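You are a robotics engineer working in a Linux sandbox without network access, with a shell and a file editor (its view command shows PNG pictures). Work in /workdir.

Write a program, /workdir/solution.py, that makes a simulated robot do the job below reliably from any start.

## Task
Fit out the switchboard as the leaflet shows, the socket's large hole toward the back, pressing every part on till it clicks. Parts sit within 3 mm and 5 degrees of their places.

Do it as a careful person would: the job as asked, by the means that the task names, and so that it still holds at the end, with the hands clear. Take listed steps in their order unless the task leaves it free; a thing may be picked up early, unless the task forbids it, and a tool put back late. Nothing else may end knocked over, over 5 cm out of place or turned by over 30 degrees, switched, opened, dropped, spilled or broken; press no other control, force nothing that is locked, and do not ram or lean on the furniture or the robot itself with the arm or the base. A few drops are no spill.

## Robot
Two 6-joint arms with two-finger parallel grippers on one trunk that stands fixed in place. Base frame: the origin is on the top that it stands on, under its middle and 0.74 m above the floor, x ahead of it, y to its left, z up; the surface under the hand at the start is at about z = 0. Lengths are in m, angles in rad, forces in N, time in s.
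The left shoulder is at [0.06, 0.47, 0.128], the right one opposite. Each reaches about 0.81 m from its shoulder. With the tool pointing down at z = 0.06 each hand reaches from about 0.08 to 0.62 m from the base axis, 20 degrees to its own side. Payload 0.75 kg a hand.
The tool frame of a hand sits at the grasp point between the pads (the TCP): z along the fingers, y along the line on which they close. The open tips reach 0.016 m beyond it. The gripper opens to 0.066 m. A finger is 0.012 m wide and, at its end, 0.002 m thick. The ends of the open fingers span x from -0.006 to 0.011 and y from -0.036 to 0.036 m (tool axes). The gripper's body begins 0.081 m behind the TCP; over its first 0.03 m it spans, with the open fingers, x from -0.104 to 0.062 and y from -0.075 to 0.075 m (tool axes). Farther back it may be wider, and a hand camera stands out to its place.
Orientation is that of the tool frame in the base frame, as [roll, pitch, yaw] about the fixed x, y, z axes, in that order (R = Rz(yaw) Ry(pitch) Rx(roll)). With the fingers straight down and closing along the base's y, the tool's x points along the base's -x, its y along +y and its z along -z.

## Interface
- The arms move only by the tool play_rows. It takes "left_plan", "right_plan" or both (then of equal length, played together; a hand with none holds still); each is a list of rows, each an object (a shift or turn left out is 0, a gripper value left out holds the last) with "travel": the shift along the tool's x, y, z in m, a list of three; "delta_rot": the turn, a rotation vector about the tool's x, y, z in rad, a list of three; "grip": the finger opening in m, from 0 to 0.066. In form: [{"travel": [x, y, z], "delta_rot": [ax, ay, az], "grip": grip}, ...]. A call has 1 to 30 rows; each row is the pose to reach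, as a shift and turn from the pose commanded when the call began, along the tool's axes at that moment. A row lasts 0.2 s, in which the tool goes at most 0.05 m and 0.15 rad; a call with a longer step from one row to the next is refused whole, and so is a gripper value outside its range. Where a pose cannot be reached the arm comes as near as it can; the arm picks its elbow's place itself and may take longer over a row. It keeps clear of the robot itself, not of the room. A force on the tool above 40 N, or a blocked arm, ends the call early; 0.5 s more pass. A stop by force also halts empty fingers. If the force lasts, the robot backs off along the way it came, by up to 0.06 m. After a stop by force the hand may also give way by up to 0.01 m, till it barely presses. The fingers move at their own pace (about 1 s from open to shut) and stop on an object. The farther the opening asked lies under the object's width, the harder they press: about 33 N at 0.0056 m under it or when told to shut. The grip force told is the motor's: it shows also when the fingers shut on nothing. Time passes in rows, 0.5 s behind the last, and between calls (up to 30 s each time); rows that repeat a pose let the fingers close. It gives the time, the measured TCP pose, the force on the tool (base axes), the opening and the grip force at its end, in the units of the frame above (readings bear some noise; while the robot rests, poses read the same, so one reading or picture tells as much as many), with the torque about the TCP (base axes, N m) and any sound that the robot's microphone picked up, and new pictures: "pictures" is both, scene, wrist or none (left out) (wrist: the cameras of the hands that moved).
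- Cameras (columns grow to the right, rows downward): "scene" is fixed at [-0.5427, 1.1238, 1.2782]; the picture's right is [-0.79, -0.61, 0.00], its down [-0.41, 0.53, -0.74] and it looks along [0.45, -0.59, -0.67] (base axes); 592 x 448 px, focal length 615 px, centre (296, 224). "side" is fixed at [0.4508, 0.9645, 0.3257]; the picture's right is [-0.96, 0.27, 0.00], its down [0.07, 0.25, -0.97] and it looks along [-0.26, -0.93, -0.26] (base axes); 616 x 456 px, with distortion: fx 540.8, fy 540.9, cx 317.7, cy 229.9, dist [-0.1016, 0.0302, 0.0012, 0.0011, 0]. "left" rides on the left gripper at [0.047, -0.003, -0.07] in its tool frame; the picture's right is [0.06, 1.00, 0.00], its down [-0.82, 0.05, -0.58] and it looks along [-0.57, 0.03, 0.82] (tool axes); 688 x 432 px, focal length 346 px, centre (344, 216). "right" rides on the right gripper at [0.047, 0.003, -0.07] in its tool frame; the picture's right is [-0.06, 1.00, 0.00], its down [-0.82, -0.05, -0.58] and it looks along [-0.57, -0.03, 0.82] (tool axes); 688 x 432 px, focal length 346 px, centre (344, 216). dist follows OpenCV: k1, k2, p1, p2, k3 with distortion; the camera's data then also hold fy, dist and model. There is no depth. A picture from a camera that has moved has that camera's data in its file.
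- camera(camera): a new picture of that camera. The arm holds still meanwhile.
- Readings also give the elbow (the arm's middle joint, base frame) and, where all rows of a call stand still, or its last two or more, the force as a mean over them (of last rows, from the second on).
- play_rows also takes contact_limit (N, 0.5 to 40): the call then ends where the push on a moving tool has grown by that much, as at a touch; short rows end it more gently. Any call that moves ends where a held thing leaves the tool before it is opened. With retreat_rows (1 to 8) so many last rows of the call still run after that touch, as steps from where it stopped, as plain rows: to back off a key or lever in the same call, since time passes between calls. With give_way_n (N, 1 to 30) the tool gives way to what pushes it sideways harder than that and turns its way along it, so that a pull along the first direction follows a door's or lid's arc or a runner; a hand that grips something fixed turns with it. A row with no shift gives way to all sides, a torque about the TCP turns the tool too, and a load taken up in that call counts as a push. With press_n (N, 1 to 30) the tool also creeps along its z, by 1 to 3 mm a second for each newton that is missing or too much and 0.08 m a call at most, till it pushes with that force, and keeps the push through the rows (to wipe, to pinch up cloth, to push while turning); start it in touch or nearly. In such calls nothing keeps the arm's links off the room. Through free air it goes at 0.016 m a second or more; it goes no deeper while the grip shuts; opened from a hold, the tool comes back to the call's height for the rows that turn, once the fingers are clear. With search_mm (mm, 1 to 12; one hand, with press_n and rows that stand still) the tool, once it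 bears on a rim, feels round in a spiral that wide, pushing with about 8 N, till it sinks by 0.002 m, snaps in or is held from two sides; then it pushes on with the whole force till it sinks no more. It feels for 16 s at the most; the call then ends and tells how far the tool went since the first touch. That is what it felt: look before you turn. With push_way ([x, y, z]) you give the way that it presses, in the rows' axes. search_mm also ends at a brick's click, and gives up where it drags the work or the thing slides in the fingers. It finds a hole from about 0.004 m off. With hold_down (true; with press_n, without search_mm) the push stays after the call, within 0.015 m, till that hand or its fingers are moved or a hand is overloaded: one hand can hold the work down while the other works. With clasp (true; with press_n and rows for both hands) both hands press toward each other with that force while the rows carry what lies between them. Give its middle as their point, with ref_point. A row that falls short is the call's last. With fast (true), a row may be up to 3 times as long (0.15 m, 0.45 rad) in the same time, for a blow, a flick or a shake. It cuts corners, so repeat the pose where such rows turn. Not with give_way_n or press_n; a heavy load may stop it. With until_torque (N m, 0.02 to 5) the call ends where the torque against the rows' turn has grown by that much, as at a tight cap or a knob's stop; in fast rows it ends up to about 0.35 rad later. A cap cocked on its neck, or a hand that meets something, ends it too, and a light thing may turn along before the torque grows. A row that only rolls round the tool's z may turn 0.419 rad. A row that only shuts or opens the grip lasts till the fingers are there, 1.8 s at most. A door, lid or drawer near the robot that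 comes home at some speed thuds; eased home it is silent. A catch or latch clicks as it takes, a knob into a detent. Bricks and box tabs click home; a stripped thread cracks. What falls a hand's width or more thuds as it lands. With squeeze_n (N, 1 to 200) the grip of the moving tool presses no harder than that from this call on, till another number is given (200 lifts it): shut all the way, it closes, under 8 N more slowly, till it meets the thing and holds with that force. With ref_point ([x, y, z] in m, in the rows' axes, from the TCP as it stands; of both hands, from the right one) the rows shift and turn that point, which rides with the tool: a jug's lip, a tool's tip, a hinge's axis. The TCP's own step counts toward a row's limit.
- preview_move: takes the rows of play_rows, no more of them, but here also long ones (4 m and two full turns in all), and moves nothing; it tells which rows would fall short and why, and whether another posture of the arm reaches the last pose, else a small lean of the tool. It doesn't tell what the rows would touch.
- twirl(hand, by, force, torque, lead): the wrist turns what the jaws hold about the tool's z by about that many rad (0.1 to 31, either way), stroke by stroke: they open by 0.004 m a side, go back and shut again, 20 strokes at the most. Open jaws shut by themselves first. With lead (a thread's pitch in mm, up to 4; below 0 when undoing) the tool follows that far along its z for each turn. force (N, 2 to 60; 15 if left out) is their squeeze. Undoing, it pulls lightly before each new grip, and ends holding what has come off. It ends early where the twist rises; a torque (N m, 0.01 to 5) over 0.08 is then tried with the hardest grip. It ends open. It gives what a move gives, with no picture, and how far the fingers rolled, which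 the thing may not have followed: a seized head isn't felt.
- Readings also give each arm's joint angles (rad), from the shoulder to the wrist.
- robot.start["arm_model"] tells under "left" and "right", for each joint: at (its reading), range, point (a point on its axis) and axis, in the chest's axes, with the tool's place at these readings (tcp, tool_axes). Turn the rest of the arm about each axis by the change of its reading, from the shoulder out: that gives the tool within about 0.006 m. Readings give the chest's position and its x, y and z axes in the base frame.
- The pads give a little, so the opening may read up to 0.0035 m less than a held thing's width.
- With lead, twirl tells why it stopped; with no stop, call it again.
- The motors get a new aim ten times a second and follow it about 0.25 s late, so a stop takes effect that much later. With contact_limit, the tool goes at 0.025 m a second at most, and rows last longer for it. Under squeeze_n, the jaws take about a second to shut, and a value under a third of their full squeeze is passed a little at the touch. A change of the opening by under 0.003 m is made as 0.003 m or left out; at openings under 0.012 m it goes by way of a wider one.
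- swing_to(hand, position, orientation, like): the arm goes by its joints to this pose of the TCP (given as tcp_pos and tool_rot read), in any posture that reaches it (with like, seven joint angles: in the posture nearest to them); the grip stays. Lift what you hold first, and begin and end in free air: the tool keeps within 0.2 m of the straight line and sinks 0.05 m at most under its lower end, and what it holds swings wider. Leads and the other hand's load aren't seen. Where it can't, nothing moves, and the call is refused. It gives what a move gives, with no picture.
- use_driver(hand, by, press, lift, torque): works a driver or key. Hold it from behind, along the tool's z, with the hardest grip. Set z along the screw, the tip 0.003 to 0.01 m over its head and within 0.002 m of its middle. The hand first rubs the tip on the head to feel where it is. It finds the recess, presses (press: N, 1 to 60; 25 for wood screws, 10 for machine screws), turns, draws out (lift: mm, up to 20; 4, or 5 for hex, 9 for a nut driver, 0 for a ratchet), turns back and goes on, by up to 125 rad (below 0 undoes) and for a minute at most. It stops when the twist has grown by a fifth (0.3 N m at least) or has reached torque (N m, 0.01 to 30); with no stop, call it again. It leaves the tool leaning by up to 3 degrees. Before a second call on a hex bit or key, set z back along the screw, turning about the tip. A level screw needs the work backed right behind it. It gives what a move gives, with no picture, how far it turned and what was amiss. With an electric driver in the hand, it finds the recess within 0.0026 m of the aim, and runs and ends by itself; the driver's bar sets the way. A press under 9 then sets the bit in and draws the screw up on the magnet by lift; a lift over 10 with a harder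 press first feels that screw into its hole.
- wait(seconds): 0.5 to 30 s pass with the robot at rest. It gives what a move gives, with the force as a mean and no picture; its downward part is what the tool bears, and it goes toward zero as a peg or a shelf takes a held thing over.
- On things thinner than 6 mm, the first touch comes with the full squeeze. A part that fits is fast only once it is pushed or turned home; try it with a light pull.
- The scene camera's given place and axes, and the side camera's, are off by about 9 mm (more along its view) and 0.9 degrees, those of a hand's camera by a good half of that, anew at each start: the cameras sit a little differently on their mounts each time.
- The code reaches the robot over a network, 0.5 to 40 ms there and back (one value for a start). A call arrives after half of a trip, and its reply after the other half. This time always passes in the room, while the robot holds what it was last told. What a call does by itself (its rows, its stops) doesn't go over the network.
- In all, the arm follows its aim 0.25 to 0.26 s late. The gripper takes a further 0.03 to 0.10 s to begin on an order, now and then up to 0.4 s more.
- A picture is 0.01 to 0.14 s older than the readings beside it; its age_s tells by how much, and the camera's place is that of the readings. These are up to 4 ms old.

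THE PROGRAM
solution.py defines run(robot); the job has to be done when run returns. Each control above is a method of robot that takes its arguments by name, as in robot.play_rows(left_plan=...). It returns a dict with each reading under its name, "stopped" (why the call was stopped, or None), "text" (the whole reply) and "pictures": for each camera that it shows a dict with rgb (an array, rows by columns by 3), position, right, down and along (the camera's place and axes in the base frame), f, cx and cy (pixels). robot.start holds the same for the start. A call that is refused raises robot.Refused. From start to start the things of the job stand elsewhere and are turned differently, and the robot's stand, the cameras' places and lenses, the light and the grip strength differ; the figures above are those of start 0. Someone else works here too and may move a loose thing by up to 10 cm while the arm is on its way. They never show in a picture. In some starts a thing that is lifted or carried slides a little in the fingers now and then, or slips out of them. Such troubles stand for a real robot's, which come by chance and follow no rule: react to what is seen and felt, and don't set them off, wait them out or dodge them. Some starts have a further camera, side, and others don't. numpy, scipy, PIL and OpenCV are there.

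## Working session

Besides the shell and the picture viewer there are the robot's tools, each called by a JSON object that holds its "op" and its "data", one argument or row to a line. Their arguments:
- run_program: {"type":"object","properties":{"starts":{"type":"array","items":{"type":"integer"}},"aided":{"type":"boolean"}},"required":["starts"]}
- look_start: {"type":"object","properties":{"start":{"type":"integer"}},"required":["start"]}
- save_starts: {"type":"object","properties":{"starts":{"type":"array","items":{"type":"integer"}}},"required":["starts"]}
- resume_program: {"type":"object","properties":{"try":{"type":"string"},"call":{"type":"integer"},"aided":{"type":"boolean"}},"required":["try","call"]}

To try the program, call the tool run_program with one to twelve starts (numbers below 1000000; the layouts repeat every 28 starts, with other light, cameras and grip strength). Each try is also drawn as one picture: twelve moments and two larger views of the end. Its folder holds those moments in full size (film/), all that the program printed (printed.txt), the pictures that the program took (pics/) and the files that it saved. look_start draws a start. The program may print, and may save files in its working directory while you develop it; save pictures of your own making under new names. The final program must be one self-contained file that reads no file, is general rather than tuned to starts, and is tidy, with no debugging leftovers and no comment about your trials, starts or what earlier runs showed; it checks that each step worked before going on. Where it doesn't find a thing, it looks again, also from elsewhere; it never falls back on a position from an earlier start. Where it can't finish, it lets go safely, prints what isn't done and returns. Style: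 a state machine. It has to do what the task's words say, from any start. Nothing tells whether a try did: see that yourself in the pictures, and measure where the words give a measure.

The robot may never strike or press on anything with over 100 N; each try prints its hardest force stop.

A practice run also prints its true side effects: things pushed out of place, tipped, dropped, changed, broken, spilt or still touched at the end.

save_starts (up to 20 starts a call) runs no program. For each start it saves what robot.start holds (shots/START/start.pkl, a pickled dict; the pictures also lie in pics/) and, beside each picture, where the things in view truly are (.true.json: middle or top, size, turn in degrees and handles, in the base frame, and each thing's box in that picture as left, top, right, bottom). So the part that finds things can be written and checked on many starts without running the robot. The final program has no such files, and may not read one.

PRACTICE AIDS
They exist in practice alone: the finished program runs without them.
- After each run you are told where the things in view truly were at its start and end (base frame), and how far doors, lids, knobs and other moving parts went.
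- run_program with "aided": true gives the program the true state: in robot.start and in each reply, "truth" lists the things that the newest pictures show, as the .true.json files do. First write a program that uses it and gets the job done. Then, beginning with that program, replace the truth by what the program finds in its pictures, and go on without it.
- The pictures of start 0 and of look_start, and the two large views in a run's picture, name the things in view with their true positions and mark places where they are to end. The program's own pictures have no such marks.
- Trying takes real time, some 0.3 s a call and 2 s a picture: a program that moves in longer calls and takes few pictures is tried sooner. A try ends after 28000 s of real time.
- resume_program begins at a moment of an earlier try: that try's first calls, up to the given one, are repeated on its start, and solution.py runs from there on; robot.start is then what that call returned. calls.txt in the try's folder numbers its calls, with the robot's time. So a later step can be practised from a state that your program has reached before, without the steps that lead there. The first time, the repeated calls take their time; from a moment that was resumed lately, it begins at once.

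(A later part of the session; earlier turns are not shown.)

View /tmp/a.png

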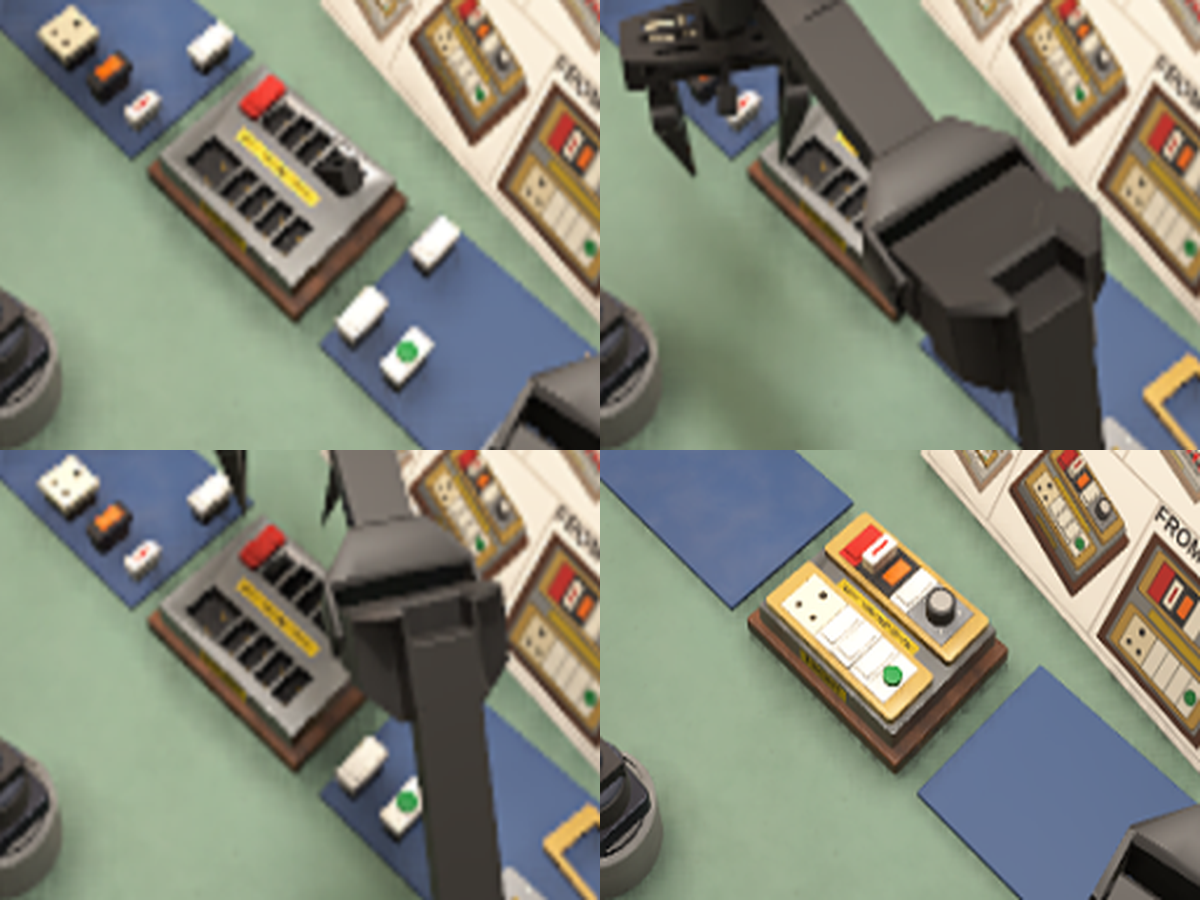

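```bash
cd /workdir; sed -n 1,40p solution.py; n=$(grep -n "^class State" solution.py | cut -d: -f1); sed -n "$((n-15)),$((n+330))p" solution.py
```

```text
"""Fits out the switchboard: ten modules, the knob, the fuse carrier and two frames, in the leaflet's order.

Everything is found in the hand cameras by matching simple 3-D models to the pictures. The arms misread
their own poses, so their errors are first learnt from views of the box. Then each part is looked at from
near by, picked up (and set down again if it has to be stood up, turned or passed to the other hand),
lowered into its seat and pushed till it clicks. The state machine is the class Fitter, at the end.

Lengths are in mm, angles in rad, poses are 4 x 4 matrices.
"""
import itertools
import math
from contextlib import suppress
from dataclasses import dataclass
from enum import Enum, auto
from functools import cache, cached_property, lru_cache

import cv2
import numpy as np
from scipy import ndimage
from scipy.optimize import least_squares
from scipy.spatial.transform import Rotation

DEG = np.pi / 180
X, Y, Z = np.eye(3)


# ---------------------------------------------------------------- geometry

def rot(vector):
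    return cv2.Rodrigues(np.asarray(vector, float))[0]


def rotvec(matrix):
    return Rotation.from_matrix(matrix).as_rotvec()


def unit(v):
    return v / (np.linalg.norm(v, axis=-1, keepdims=True) + 1e-12)


        fingers, itself = hand_points(1), Obstacles([(SHAPES[self.part.kind], self.part.T)], [])
        for (shift, point), _, arm in itertools.product(self.shoves()[:4000], range(3), self.arms):
            tips = np.linspace(point - unit(shift) * 12, point + shift, 6) - Z * 3
            axes = rot(random.normal(size=3) * (0.25, 0.25, 0)) @ down(random.uniform(-np.pi, np.pi))
            sweep = [pose(tip, axes) @ pose(-Z * TIP) for tip in tips]
            descent = [arm.above(sweep[0], height) for height in (0, 15, 45)]
            if (all(itself.clearance(T, fingers) > 1 for T in descent) and self.bench.over_ground(tips).min() > 2.5
                    and all(arm.room_at(T, 1) > 0.03 and self.obstacles.clearance(T, fingers) > 1
                            for T in sweep + descent)):
                return arm, sweep
        raise Trouble(f'the fingers cannot get at the {self.part.kind}')


# ---------------------------------------------------------------- the job

class State(Enum):
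    CALIBRATE = auto()   # learn the hand cameras' mounts and the joints' errors; find the box
    SURVEY = auto()      # find the leaflet and the loose parts
    SEARCH = auto()      # look for one that has been moved or has fallen
    SEARCH_BOX = auto()  # and on the box, if it may have fallen there
    CHOOSE = auto()      # take up the leaflet's next step, with a part for it
    INSPECT = auto()     # look at that part from near by
    PLAN = auto()        # choose the hand and the grip
    SHOVE = auto()       # if it can't be gripped where it lies: push it to freer ground
    PICK = auto()        # grip it and lift it
    CARRY = auto()       # see how it sits in the fingers and decide where it goes
    SET_DOWN = auto()    # put it on the table for a better grip
    ALIGN = auto()       # hold it over its seat and see where the box is
    INSERT = auto()      # lower it till it has entered
    PRESS = auto()       # push till it clicks, and let go
    TAMP = auto()        # if it is in but hasn't clicked: push on it with the fingertips
    VERIFY = auto()      # see that it sits
    RECOVER = auto()     # after trouble: put down what is held and get clear
    FINISH = auto()      # take the hands away and report


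# Each hand's views of the box (distance, and yaw and pitch in degrees), and the points of its half of the table.
BOX_VIEWS = ((280, 0, 10), (260, 60, 20), (220, 30, 35), (200, 0, 0), (180, -90, 0), (200, -150, 10))
SURVEY_POINTS = ((110, 40), (170, 180), (260, 190), (390, 130), (390, 390), (270, 410), (170, 330), (80, 270),
                 (10, 150))
SIDES = (0, 70, -70)   # the yaws in degrees from which a part is looked at, one after the other
# Heights of a part over its seat: where it meets what takes it, where it seems to have entered, where it surely has.
ENTRY = {'knob': (8.4, 5.5, 3), 'carrier': (8, 7.2, 6.5), 'frame': (10, 6.8, 3)}
MODULE_ENTRY = (15, 12, 6.5)
BESIDE_ANOTHER = (1, 2, 3, 4, 6, 7, 8, 9)   # the steps whose module has a neighbour on its left
LOOK_ALIKES = ({'switch', 'bell'}, {'base', 'neon'})   # when they lie with the face turned away
MAX_PUSH = 31         # N
MAX_SETBACKS = 36     # for one step


class Fitter:
    """The state machine: each state is a method that gives the next state, or raises Trouble."""

    def __init__(self, robot):
        self.robot = robot
        self.arms = [Arm(robot, name) for name in ('left', 'right')]
        self.bench = Bench([arm.shoulder for arm in self.arms])
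        self.random = np.random.default_rng(0)
        self.arm = self.arms[0]     # the one at work
        self.calibrated = False
        self.step = 0
        self.setbacks = self.surveys = self.side = self.pecks = self.tamps = 0
        self.shunned = []           # grips that have failed
        self.unclicked = []         # parts that are in their seats, but were not heard to click
        self.part = self.planner = self.grasp = self.goal = None
        self.trail = None           # where a part was last before it went missing
        self.hold = None            # the held part's pose in the tool frame
        self.width = 0.0            # the opening at which the fingers stopped on it
        self.picked_at = None       # and where the tool was then
        self.may_seat = True        # out of the present grip
        self.aside = None           # how far the next try at the seat aims off its middle
        self.tamping = None         # the tool's pose with the fingertips on the seated part

    def run(self, state=State.CALIBRATE):
        while state:
            try:
                state = getattr(self, state.name.lower())()
            except (Trouble, self.robot.Refused) as trouble:
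                print(f'step {self.step + 1}: {trouble}')
                self.setbacks += 1
                if self.part and state in (State.INSPECT, State.PLAN, State.SHOVE, State.PICK):
                    self.part.failures += 1
                    self.side = (self.side + 1) % len(SIDES)
                state = State.RECOVER
            if state and self.setbacks > MAX_SETBACKS:
                state = State.FINISH

    # ------------------------------------------------------------ moving about

    def body(self):
        """The points of the hand at work and of what it holds."""
        points = hand_points(round(self.arm.opening))
        if self.hold is None:
            return points
        corners = SHAPES[self.part.kind].corners
        load = carry(self.hold, lattice(corners.min(0), corners.max(0), 20))
        return np.vstack([points, np.c_[load, np.full(len(load), 4)]])

    def travel(self, goal, grip=None):
        """Takes the hand to a pose, drawing it in and up on the way as far as needed to keep clear."""
        arm, obstacles, points = self.arm, self.bench.obstacles(), self.body()
        start, end = arm.q, arm.joints(goal)
        wanted = min(20, *(obstacles.clearance(arm.tool_at(q), points) - 2 for q in (start, end)))
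        best, least = None, min(0, wanted) - 1e-3
        outward, inward = arm.detours(start), arm.detours(end)
        for first, second in sorted(np.ndindex(len(outward), len(inward)), key=lambda pair: np.hypot(*pair)):
            stops = [start, outward[first], inward[second], end]
            path = [q for a, b in zip(stops, stops[1:]) if (a != b).any() for q in arm.route(a, b)] or [end]
            if min(map(arm.room, path)) > min(0, arm.room(start), arm.room(end)) - 0.03:
                clear = min(obstacles.clearance(arm.tool_at(q), points) for q in path)
                if clear > least:
                    best, least = path, clear
                if clear >= wanted:
                    break
        if best is None:
            raise Trouble(f'the {arm.name} hand finds no clear way')
        arm.follow(best, grip)

    def park(self):
        arm = self.arm
        self.travel(pose(arm.shoulder + (280, -40 * arm.side, 110), down(0)), None if self.hold is not None else WIDE)

    def use(self, arm):
        if arm is not self.arm:
            self.park()
            self.arm = arm
        arm.reset_aim()

    def look_at(self, point, distance, yaw, pitch=10 * DEG):
        """A view of a point; after setbacks, from a little elsewhere each time."""
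        arm, obstacles, points = self.arm, self.bench.obstacles(), self.body()
        change = self.random.normal(size=2) * np.clip(self.setbacks - 2, 0, 3) * (8 * DEG, 3 * DEG)
        for T in arm.viewpoints(point, distance, yaw + change[0], pitch + change[1]):
            if obstacles.clearance(T, points) > 12:
                self.travel(T, None if self.hold is not None else WIDE)
                return self.view()
        raise Trouble(f'the {arm.name} camera cannot be brought there')

    def view(self):
        view = self.arm.view()
        if self.hold is None and self.calibrated:
            self.bench.map_ground(view)
        return view

    def nearest_arm(self, point):
        return min(self.arms, key=lambda arm: apart(arm.shoulder, point))

    # ------------------------------------------------------------ getting to know the scene

    def calibrate(self):
        bench, sightings = self.bench, []
        for arm in self.arms:
            self.arm = arm
            arm.reset_aim()
            self.park()
            pictures = [arm.picture()]
            self.travel(pose((260, 250 * arm.side, 240), down(-20 * DEG * arm.side, 15 * DEG)))
            pictures.append(arm.picture())
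            arm.cast = colour_cast(pictures)
            arm.mount, met = find_mount(pictures, [arm.opening], arm.mount, arm.cast)
            if met < 0.6 - 0.03 * self.setbacks:
                raise Trouble(f'the {arm.name} camera does not see the fingers')
            self.park()
        for number, arm in enumerate(self.arms):
            self.use(arm)
            for distance, yaw, pitch in BOX_VIEWS:
                box = find_box(self.look_at(bench.box[:3, 3], distance, yaw * DEG * arm.side, pitch * DEG),
                               bench.level_box, bench.board)
                if box is not None:
                    bench.box = box
                    sightings.append((number, arm.q, inv(arm.tool) @ box))
            if sum(k == number for k, _, _ in sightings) < 4:
                raise Trouble(f'the {arm.name} camera does not find the box')
        errors, worst = find_joint_errors([arm.shoulder for arm in self.arms], sightings)
        if worst > 3 + self.setbacks:
            raise Trouble('the views of the box do not agree')
        for arm, found in zip(self.arms, errors):
            arm.errors = found
        bench.box = self.arm.tool_at(sightings[-1][1]) @ sightings[-1][2]
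        self.calibrated = True
        return State.SURVEY

    def survey(self):
        """Each further survey starts afresh and looks from other places."""
        bench, views = self.bench, []
        for arm in sorted(self.arms, key=lambda arm: arm is not self.arm):
            self.use(arm)
            for x, y in SURVEY_POINTS:
                shift = self.random.uniform(-1, 1, 3) * (self.surveys > 0)
                point = np.array([x, y * arm.side, 0]) + shift * (35, 35, 0)
                views.append(self.look_at(point, 260, arm.bearing(point) * 0.5 + shift[2] * 50 * DEG, 18 * DEG))
        bench.find_sheet()
        bench.loose = []
        bench.take_stock([bench.masked(view) for view in views])
        self.surveys += 1
        return State.SEARCH_BOX if bench.lacks(LEAFLET[self.step][0]) else State.CHOOSE

    def search(self):
        """Looks from three sides round the place where a part was last."""
        bench, point = self.bench, self.trail * (1, 1, 0)
        self.trail = None
        self.use(self.nearest_arm(point))
        views = [self.look_at(point, 240, self.arm.bearing(point) + yaw * DEG, 15 * DEG) for yaw in (0, 100, -100)]
        known, kind = bench.loose, LEAFLET[self.step][0]
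        bench.take_stock([bench.masked(view) for view in views], point, 170)
        found = any(part.kind == kind and not any(same_thing(part, other) for other in known) for part in bench.loose)
        return State.SEARCH_BOX if kind in bench.fallen and not found else State.CHOOSE

    def search_box(self):
        bench, kind, fits = self.bench, LEAFLET[self.step][0], []
        distance, lowest, pitch = (280, -30, 90) if kind == 'frame' else (200, 0, 50)
        for yaw in (0, 60, -60):
            middle = bench.level_box[:3, 3]
            view = self.look_at(middle, distance, self.arm.bearing(middle) + yaw * DEG)
            if not self.check_box(view):
                view = self.refind_box()
            points = carry(bench.level_box, lattice((-70, -45, lowest), (70, 45, 0), pitch))
            fits += [(merit, part) for merit, part in find_strays(bench.box_as_ground(view), kind, points)
                     if part.met + part.share > 1.15 and bench.on_box(part) and bench.is_possible(part)]
        if fits:
            bench.loose.append(max(fits, key=lambda fit: fit[0])[1])
        return State.CHOOSE

    def may_be_next(self, part):
        kinds = {part.kind, LEAFLET[self.step][0]}
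        return len(kinds) == 1 or kinds in LOOK_ALIKES and tilt(part.T) > 45 * DEG

    def choose(self):
        """Of like parts the left one goes to the left seat, so that each hand works on its own side."""
        bench = self.bench
        if not bench.missing:
            return State.FINISH
        self.step = len(bench.done)
        kind = LEAFLET[self.step][0]
        seats = sorted((step for step in range(self.step, len(LEAFLET)) if LEAFLET[step][0] == kind),
                       key=lambda step: tuple(LEAFLET[step][1][:2, 3]))
        parts = [part for part in bench.loose if part.kind == kind and part.failures < 4]
        if parts:
            best = sorted(parts, key=lambda part: -part.share - part.met)[:len(seats)]
            own = sorted(best, key=lambda part: -part.middle[1])[min(seats.index(self.step), len(best) - 1)]
            self.part = min(parts, key=lambda one: (one.failures // 2, not bench.on_box(one), one is not own))
            return State.INSPECT
        surplus = [part for part in bench.loose if part.failures < 4
                   and sum(other.kind == part.kind for other in bench.loose) > bench.missing.count(part.kind)]
        for part in sorted(surplus, key=lambda part: (not self.may_be_next(part), part.share)):
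            if self.may_be_next(part) or not part.met:
                self.part = part
                return State.INSPECT
        print(f'step {self.step + 1}: no {kind} is in sight')
        if self.setbacks >= 4:
            bench.fallen.add(kind)
        self.setbacks += 4
        return State.SURVEY

    def look_closely(self, seen):
        """Gives what a near view shows where this part was seen; None if there is nothing.
        After a failure, the view is from another side."""
        bench, point, yaw = self.bench, seen.middle, SIDES[self.side] * DEG
        self.use(self.nearest_arm(point))
        view = self.look_at(point, 200 if seen.kind == 'frame' else 160, self.arm.bearing(point) + yaw)
        bench.loose.remove(seen)
        if bench.on_box(seen):
            view, ways = bench.box_as_ground(view), ways_to_lie([seen.kind], [seen.kind])
            floor = seen.points(20)[:, 2].min() if seen.kind == 'frame' else BOX_HEIGHT
        else:
            view, floor = bench.masked(view), 3
            ways = [way for way in bench.ways if (way[0] == 'frame') == (seen.kind == 'frame')]
        part = examine(view, np.r_[point[:2], floor], ways, seen, bench.is_possible)
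        if part is None or part.met < 0.65 - 0.01 * self.setbacks:
            return None
        part.failures = seen.failures
        view.cover_shape(SHAPES[part.kind], part.T)
        bench.take_stock([bench.masked(view)], part.middle, 100)
        bench.loose = [other for other in bench.loose if not same_thing(part, other)] + [part]
        return part

    def square_up(self, part):
        """The regulator's face is nearly square: which way its body lies shows only from the side."""
        poses, votes = (part.T, spun(part.T, np.pi / 2)), 0
        for yaw in (-45, 45, 0):
            side = np.round((self.arm.bearing(part.middle) + yaw * DEG - heading(part.T)) / (np.pi / 2)) * np.pi / 2
            view = self.look_at(part.middle, 150, heading(part.T) + side + (yaw == 0) * np.pi / 4, -25 * DEG)
            same, other = (max(fit[0] for fit in edge_fits(SHAPES[part.kind], T, [view], (2, 2, 2, 0.3, 0.3, 2), 8))
                           for T in poses)
            votes += other - same
            if abs(votes) > 0.12:
                break
        part.T = poses[int(votes > 0)]

    def inspect(self):
        seen = self.part
        self.part = self.look_closely(seen)
        if self.part is None:
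            self.trail = seen.middle if self.may_be_next(seen) and not self.bench.on_box(seen) else None
            raise Trouble(f'the {seen.kind} is not where it was seen')
        if not self.may_be_next(self.part):
            raise Trouble(f'from near by, that is the {self.part.kind}')
        if self.part.kind == 'regulator':
            self.square_up(self.part)
        return State.PLAN

    def plan(self):
        self.planner = Planner(self.bench, self.arms, self.part, self.step, self.shunned)
        grip = self.planner.first_grip()
        if self.part.failures >= (3 if grip else 1):
            return State.SHOVE
        if grip is None:
            raise Trouble(f'no grip on the {self.part.kind} leads to its place')
        arm, self.grasp = grip
        self.use(arm)
        return State.PICK

    # ------------------------------------------------------------ handling a part

    def shove(self):
        arm, sweep = self.planner.stroke(self.random)
        self.use(arm)
        arm.grip(0)
        self.travel(arm.above(sweep[0], 45))
        self.setbacks += 2
        self.trail = self.part.middle + gap(sweep[0], sweep[-1])[:3] / 2
        self.bench.loose.remove(self.part)
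        self.bench.fallen.add(self.part.kind)
        arm.go(arm.above(sweep[0], 15), within=2.5, pace=8)
        for tool in sweep:
            arm.go(tool, pace=6)
        arm.rise(60, pace=8)
        return State.SEARCH

    def opening_at(self, tool, width):
        """The opening that leaves the fingers the most room between the part and its neighbours."""
        obstacles = self.bench.obstacles(but=self.part)
        return max((min(width + spare, WIDE) for spare in (14, 11, 8, 6)), key=lambda opening: min(
            obstacles.clearance(moved(tool, Z * 3), hand_points(opening)), (opening - width) / 2, 5,
            *(60 * self.arm.room_at(self.arm.above(tool, height), opening) for height in (0, 25))))

    def pick(self):
        arm, part, grasp, shape = self.arm, self.part, self.grasp, SHAPES[self.part.kind]
        self.shunned.append((arm.name, part.T @ grasp.T))
        tool = part.T @ grasp.T
        cramped = min(arm.room_at(arm.above(tool, height), WIDE) for height in (25, 45)) < 0.08
        if cramped:
            arm.grip(grasp.width + 6)
        self.travel(arm.above(tool, 45), None if cramped else WIDE)
        tip, spin = 0.5 if tilt(part.T) < 1.5 * DEG else 3, 0.1 if part.kind == 'knob' else 3
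        T, met = fit_edges(shape, part.T, [self.view()], (3, 3, 2, tip, tip, spin))
```

```bash
cd /workdir; n=$(grep -n "^class State" solution.py | cut -d: -f1); sed -n "$((n+331)),\$p" solution.py; grep -n -i -E "start [0-9]|trial|earlier run|debug|open\(|pickle|truth|# dev|imwrite" solution.py
```

```text
        if met < max(0.6 - 0.02 * self.setbacks, 0.4) or not self.bench.is_possible(Sighting(part.kind, T, 0, 0)):
            raise Trouble(f'the {part.kind} does not lie as it seemed to')
        turned, part.T, tool = np.linalg.norm(gap(part.T, T)[3:]), T, T @ grasp.T
        if turned > 9 * DEG and self.setbacks < 8:
            self.setbacks += 1
            self.shunned.pop()
            return State.PLAN
        opening = self.opening_at(tool, grasp.width)
        arm.go(arm.above(tool, 25), grip=opening)
        arm.go(arm.above(tool, 16), within=2.5, pace=6)
        arm.go(tool, within=1.8, pace=6)
        if abs(gap(tool, arm.tool)[2]) > 4:
            raise Trouble(f'the fingers do not get down beside the {part.kind}')
        self.hold = clamped(inv(arm.tool) @ T, grasp)
        arm.grip(0)
        self.width, self.picked_at = arm.opening, arm.tool
        if not -5 < arm.opening - grasp.width < 2:
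            self.hold = None
            arm.grip(opening)
            raise Trouble(f'the fingers did not close on the {part.kind} as they should')
        self.bench.loose.remove(part)
        arm.rise(50, pace=10)
        self.shunned.pop()
        self.may_seat = True
        return State.CARRY

    def check_grip(self):
        if self.arm.opening < self.width - 5:
            raise Trouble(f'the {self.part.kind} has left the fingers')

    def check_hold(self, doubt=1.5):
        """Sees again how the part sits in the fingers. Gives the view."""
        self.check_grip()
        view, tool = self.view(), self.arm.tool
        view.screens = [(self.bench.board, self.bench.box)]
        T, met = find_held(view, SHAPES[self.part.kind], tool @ self.hold, tool[:3, :3], doubt)
        view.screens = []
        if met < 0.5 or askew(gap(tool @ self.hold, T), tool[:3, :3]):
            self.may_seat = False
        self.hold = clamped(inv(tool) @ T, self.grasp) if self.may_seat else inv(tool) @ T
        return view

    def carry(self):
        part, view = self.part, self.check_hold(4)
        if self.may_seat and self.hold[2, 2] < -0.8:
            part.kind, turned = recognise(view, part.kind, self.arm.tool @ self.hold)
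            self.may_seat = part.kind == LEAFLET[self.step][0] and not turned
        T = inv(self.hold)
        grasp = Grasp(T, self.grasp.width, 0, seating_cost(part.kind, T))
        self.goal, is_seat = self.planner.destination(self.arm, grasp, self.may_seat)
        if self.goal is None:
            self.goal, part.failures = self.picked_at @ self.hold, part.failures + 1
        else:
            part.failures = 0
        return State.ALIGN if is_seat else State.SET_DOWN

    def set_down(self):
        arm = self.arm
        self.setbacks += 1
        self.shunned.append((arm.name, self.goal @ inv(self.hold)))
        self.travel(arm.above(self.goal @ inv(self.hold), 45))
        self.check_hold()
        tool = self.goal @ inv(self.hold)
        arm.go(arm.above(tool, 8))
        arm.go(moved(tool, -Z * 2), pace=3)
        self.shunned.pop()
        self.check_grip()
        self.part.T, self.part.met = arm.tool @ self.hold, 0.0
        self.bench.loose.append(self.part)
        arm.relax()
        self.let_go()
        return State.INSPECT

    def let_go(self):
        arm = self.arm
        self.hold = None
        arm.grip(self.width + 11)
        arm.go(arm.above(arm.tool, 20), pace=7)
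        arm.rise(30)

    # ------------------------------------------------------------ seating it

    @property
    def entry(self):
        return ENTRY.get(self.part.kind, MODULE_ENTRY)

    @property
    def seat(self):
        """The part's seat, turned the way that was chosen."""
        seat = pose(carry(self.bench.box, LEAFLET[self.step][1][:3, 3]), self.bench.level_box[:3, :3])
        return min((spun(seat, angle) for angle in turns_alike(self.part.kind)),
                   key=lambda T: np.linalg.norm(gap(T, self.goal)[3:]))

    def over_seat(self, height, aside=(0, 0), lean=0.0):
        """The tool's pose with the part that high over its seat; a lean tips it to the right about its foot."""
        axes = self.bench.level_box[:3, :3]
        shift = axes @ (aside[0] + self.entry[0] * lean, aside[1], height)
        return moved(self.seat, shift, axes[:, 1] * lean) @ inv(self.hold)

    @property
    def offset(self):
        """The held part's place, counted from its seat in the box's axes."""
        return gap(self.seat, self.arm.tool @ self.hold)[:3] @ self.bench.level_box[:3, :3]

    def check_box(self, view):
        """Refines the box's pose; tells whether the view shows it about where it was."""
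        bench = self.bench
        if self.hold is not None:
            view.cover_shape(SHAPES[self.part.kind], self.arm.tool @ self.hold)
        box, met = fit_edges(bench.board, bench.level_box, [view], (3, 3, 1, 0.4, 0.4, 1.5))
        if met > 0.6:
            bench.box = box
        return met > 0.6

    def refind_box(self):
        """Looks for the box from higher up; gives the view that shows it."""
        bench = self.bench
        self.setbacks += 1
        self.arm.rise(50)
        for distance, yaw in ((260, 0), (300, 60), (300, -60)):
            point = bench.level_box[:3, 3]
            view = self.look_at(point, distance, self.arm.bearing(point) + yaw * DEG)
            if self.hold is not None:
                view.cover_shape(SHAPES[self.part.kind], self.arm.tool @ self.hold)
            box = find_box(view, bench.level_box, bench.board)
            if box is not None:
                bench.box = box
                if self.hold is not None:
                    self.planner = Planner(bench, self.arms, self.part, self.step, self.shunned)
                return view
        raise Trouble('the box is not in sight')

    def sight_seat(self):
        """Looks at the held part and the box; tells whether the seating can go on."""
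        if not self.check_box(self.check_hold()):
            self.refind_box()
            return False
        return self.may_seat and np.isfinite(seating_cost(self.part.kind, inv(self.hold), 6 * DEG))

    def align(self):
        arm = self.arm
        self.travel(self.over_seat(self.entry[0] + 35))
        arm.reset_aim()
        self.pecks = self.tamps = 0
        self.aside = 0.6 * unit((arm.shoulder - self.seat[:3, 3]) @ self.bench.level_box[:3, :2])   # it drifts outward
        arm.clicked = False
        return State.INSERT if self.sight_seat() else State.CARRY

    def insert(self):
        """One try. The joints stick, so that no two end alike; each aims away from where the last one missed."""
        arm, (meets, entered, _) = self.arm, self.entry
        lean = 1.5 * DEG * (self.step in BESIDE_ANOTHER)
        self.pecks += 1
        if self.pecks > 9:
            raise Trouble(f'the {self.part.kind} does not enter')
        for approach in range(3):
            arm.go(self.over_seat(meets + 14, self.aside, lean), pace=8)
            if not approach and not self.sight_seat():
                arm.rise(20)
                return State.CARRY
            arm.go(self.over_seat(meets + 9, self.aside, lean), pace=3)
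            arm.go(self.over_seat(meets + 4, self.aside, lean), pace=3)
            if self.offset[2] > meets + 15:
                self.setbacks += 5
                raise Trouble(f'something is in the way of the {self.part.kind}')
            if apart(self.offset - X * meets * lean, self.aside) < 1.1:
                break
        arm.go(self.over_seat(meets - 5, self.aside, lean), pace=2)
        if arm.clicked or self.offset[2] < entered and (not lean or self.edge_past()):
            return State.PRESS
        away = np.clip(-0.35 * (self.offset - X * meets * lean)[:2], -0.5, 0.5)
        self.aside = np.clip(self.aside + away + self.random.normal(size=2) * 0.15, -2, 2)
        arm.go(moved(arm.tool, Z * 8), pace=4)
        return State.INSERT

    def edge_past(self):
        """The faceplates lie so close that one has to lean away from its neighbour to get down beside it;
        but leaning too far, it jams in its pocket."""
        arm = self.arm
        for again, (aside, lean) in enumerate(((0.3, 1.5), (0.9, 3), (-0.4, 0), (1.5, 4.5), (0, -1))):
            if again:
                arm.go(self.over_seat(12, (aside, 0), lean * DEG), pace=3)
            arm.go(self.over_seat(3.5, (aside, 0), lean * DEG), pace=2)
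            if self.offset[2] < 7:
                arm.go(self.over_seat(3), pace=2)
                return True
        return False

    def push_home(self, home):
        """Pushes the tool down toward a pose, harder whenever it doesn't get on, till the part clicks.
        A part that stays high is not forced."""
        arm, force = self.arm, 0
        while not arm.clicked and force < MAX_PUSH and arm.force[2] < MAX_PUSH:
            height = arm.tool[2, 3] - home[2, 3]
            if force > 8 and height > self.entry[2]:
                break
            arm.bear_down(pose((*arm.tool[:2, 3], home[2, 3] + max(height - 4, 0)), home[:3, :3]), force)
            if arm.tool[2, 3] - home[2, 3] > height - 1.5:
                force += 4
        arm.relax()

    def press(self):
        """A part that hasn't clicked is let go only if it is more than half way in."""
        arm = self.arm
        with suppress(Trouble):   # a stop by force: the look that follows tells what to do
            self.push_home(self.over_seat(0))
        if not arm.clicked:
            self.check_box(self.check_hold())
            if self.offset[2] > min(self.entry[2], self.entry[0] / 2) or tilt(arm.tool @ self.hold) > 8 * DEG:
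                arm.go(moved(arm.tool, Z * 12), pace=3)
                return State.INSERT
        tips = carry(inv(self.hold), hand_points(round(self.width))[:, :3])[:, 2].min()
        self.tamping = moved(self.over_seat(0), Z * (face_piece(self.part.kind)[1][2] - tips))
        self.let_go()
        return State.VERIFY if arm.clicked else State.TAMP

    def tamp(self):
        arm = self.arm
        self.tamps += 1
        arm.go(moved(self.tamping, Z * 18), grip=self.width - 5)
        arm.go(moved(self.tamping, Z * 10), within=1.5, pace=3)
        arm.go(moved(self.tamping, Z * 2), pace=2)
        self.push_home(self.tamping)
        arm.rise(50)
        return State.VERIFY

    def verify(self):
        bench, kind = self.bench, self.part.kind
        self.arm.grip(WIDE)
        view, others = self.view(), bench.board
        bench.done.append(self.step)
        if not self.check_box(view):
            view = self.refind_box()
        view.screens = [(others, bench.box)]
        T, met = fit_edges(SHAPES[kind], self.seat, [view], (1, 1, 3, 1, 1, 1))
        if met < 0.4 or not self.arm.clicked and self.tamps < 3:
            bench.done.pop()
            if met < 0.4:
                self.trail = self.seat[:3, 3]
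                bench.fallen.add(kind)
                raise Trouble(f'the {kind} is not in its seat')
            return State.TAMP
        if not self.arm.clicked:
            self.unclicked.append(f'{kind} (in its seat, but not heard to click)')
        self.part, self.setbacks, self.side, self.shunned = None, 0, 0, []
        return State.CHOOSE

    # ------------------------------------------------------------ trouble, and the end

    def recover(self):
        arm, place = self.arm, self.arm.tool[:3, 3]
        arm.rise(50, pace=8)
        arm.reset_aim()
        if not self.calibrated:
            return State.CALIBRATE
        if self.hold is not None:
            if arm.opening > self.width - 5:
                self.may_seat = False
                return State.CARRY
            self.hold, self.trail = None, place
            self.bench.fallen.add(self.part.kind)
        return State.CHOOSE if self.trail is None else State.SEARCH

    def put_back(self):
        if self.hold is not None and self.arm.opening > self.width - 5:
            self.goal = self.picked_at @ self.hold
            self.set_down()

    def finish(self):
        for action in (lambda: self.arm.rise(50), self.arm.reset_aim, self.put_back, self.park):
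            try:
                action()
            except (Trouble, self.robot.Refused) as trouble:
                print(f'at the end: {trouble}')
        undone = self.unclicked + self.bench.missing
        print('not done: ' + ', '.join(undone) if undone else 'the switchboard is fitted out')


def run(robot):
    Fitter(robot).run()
```

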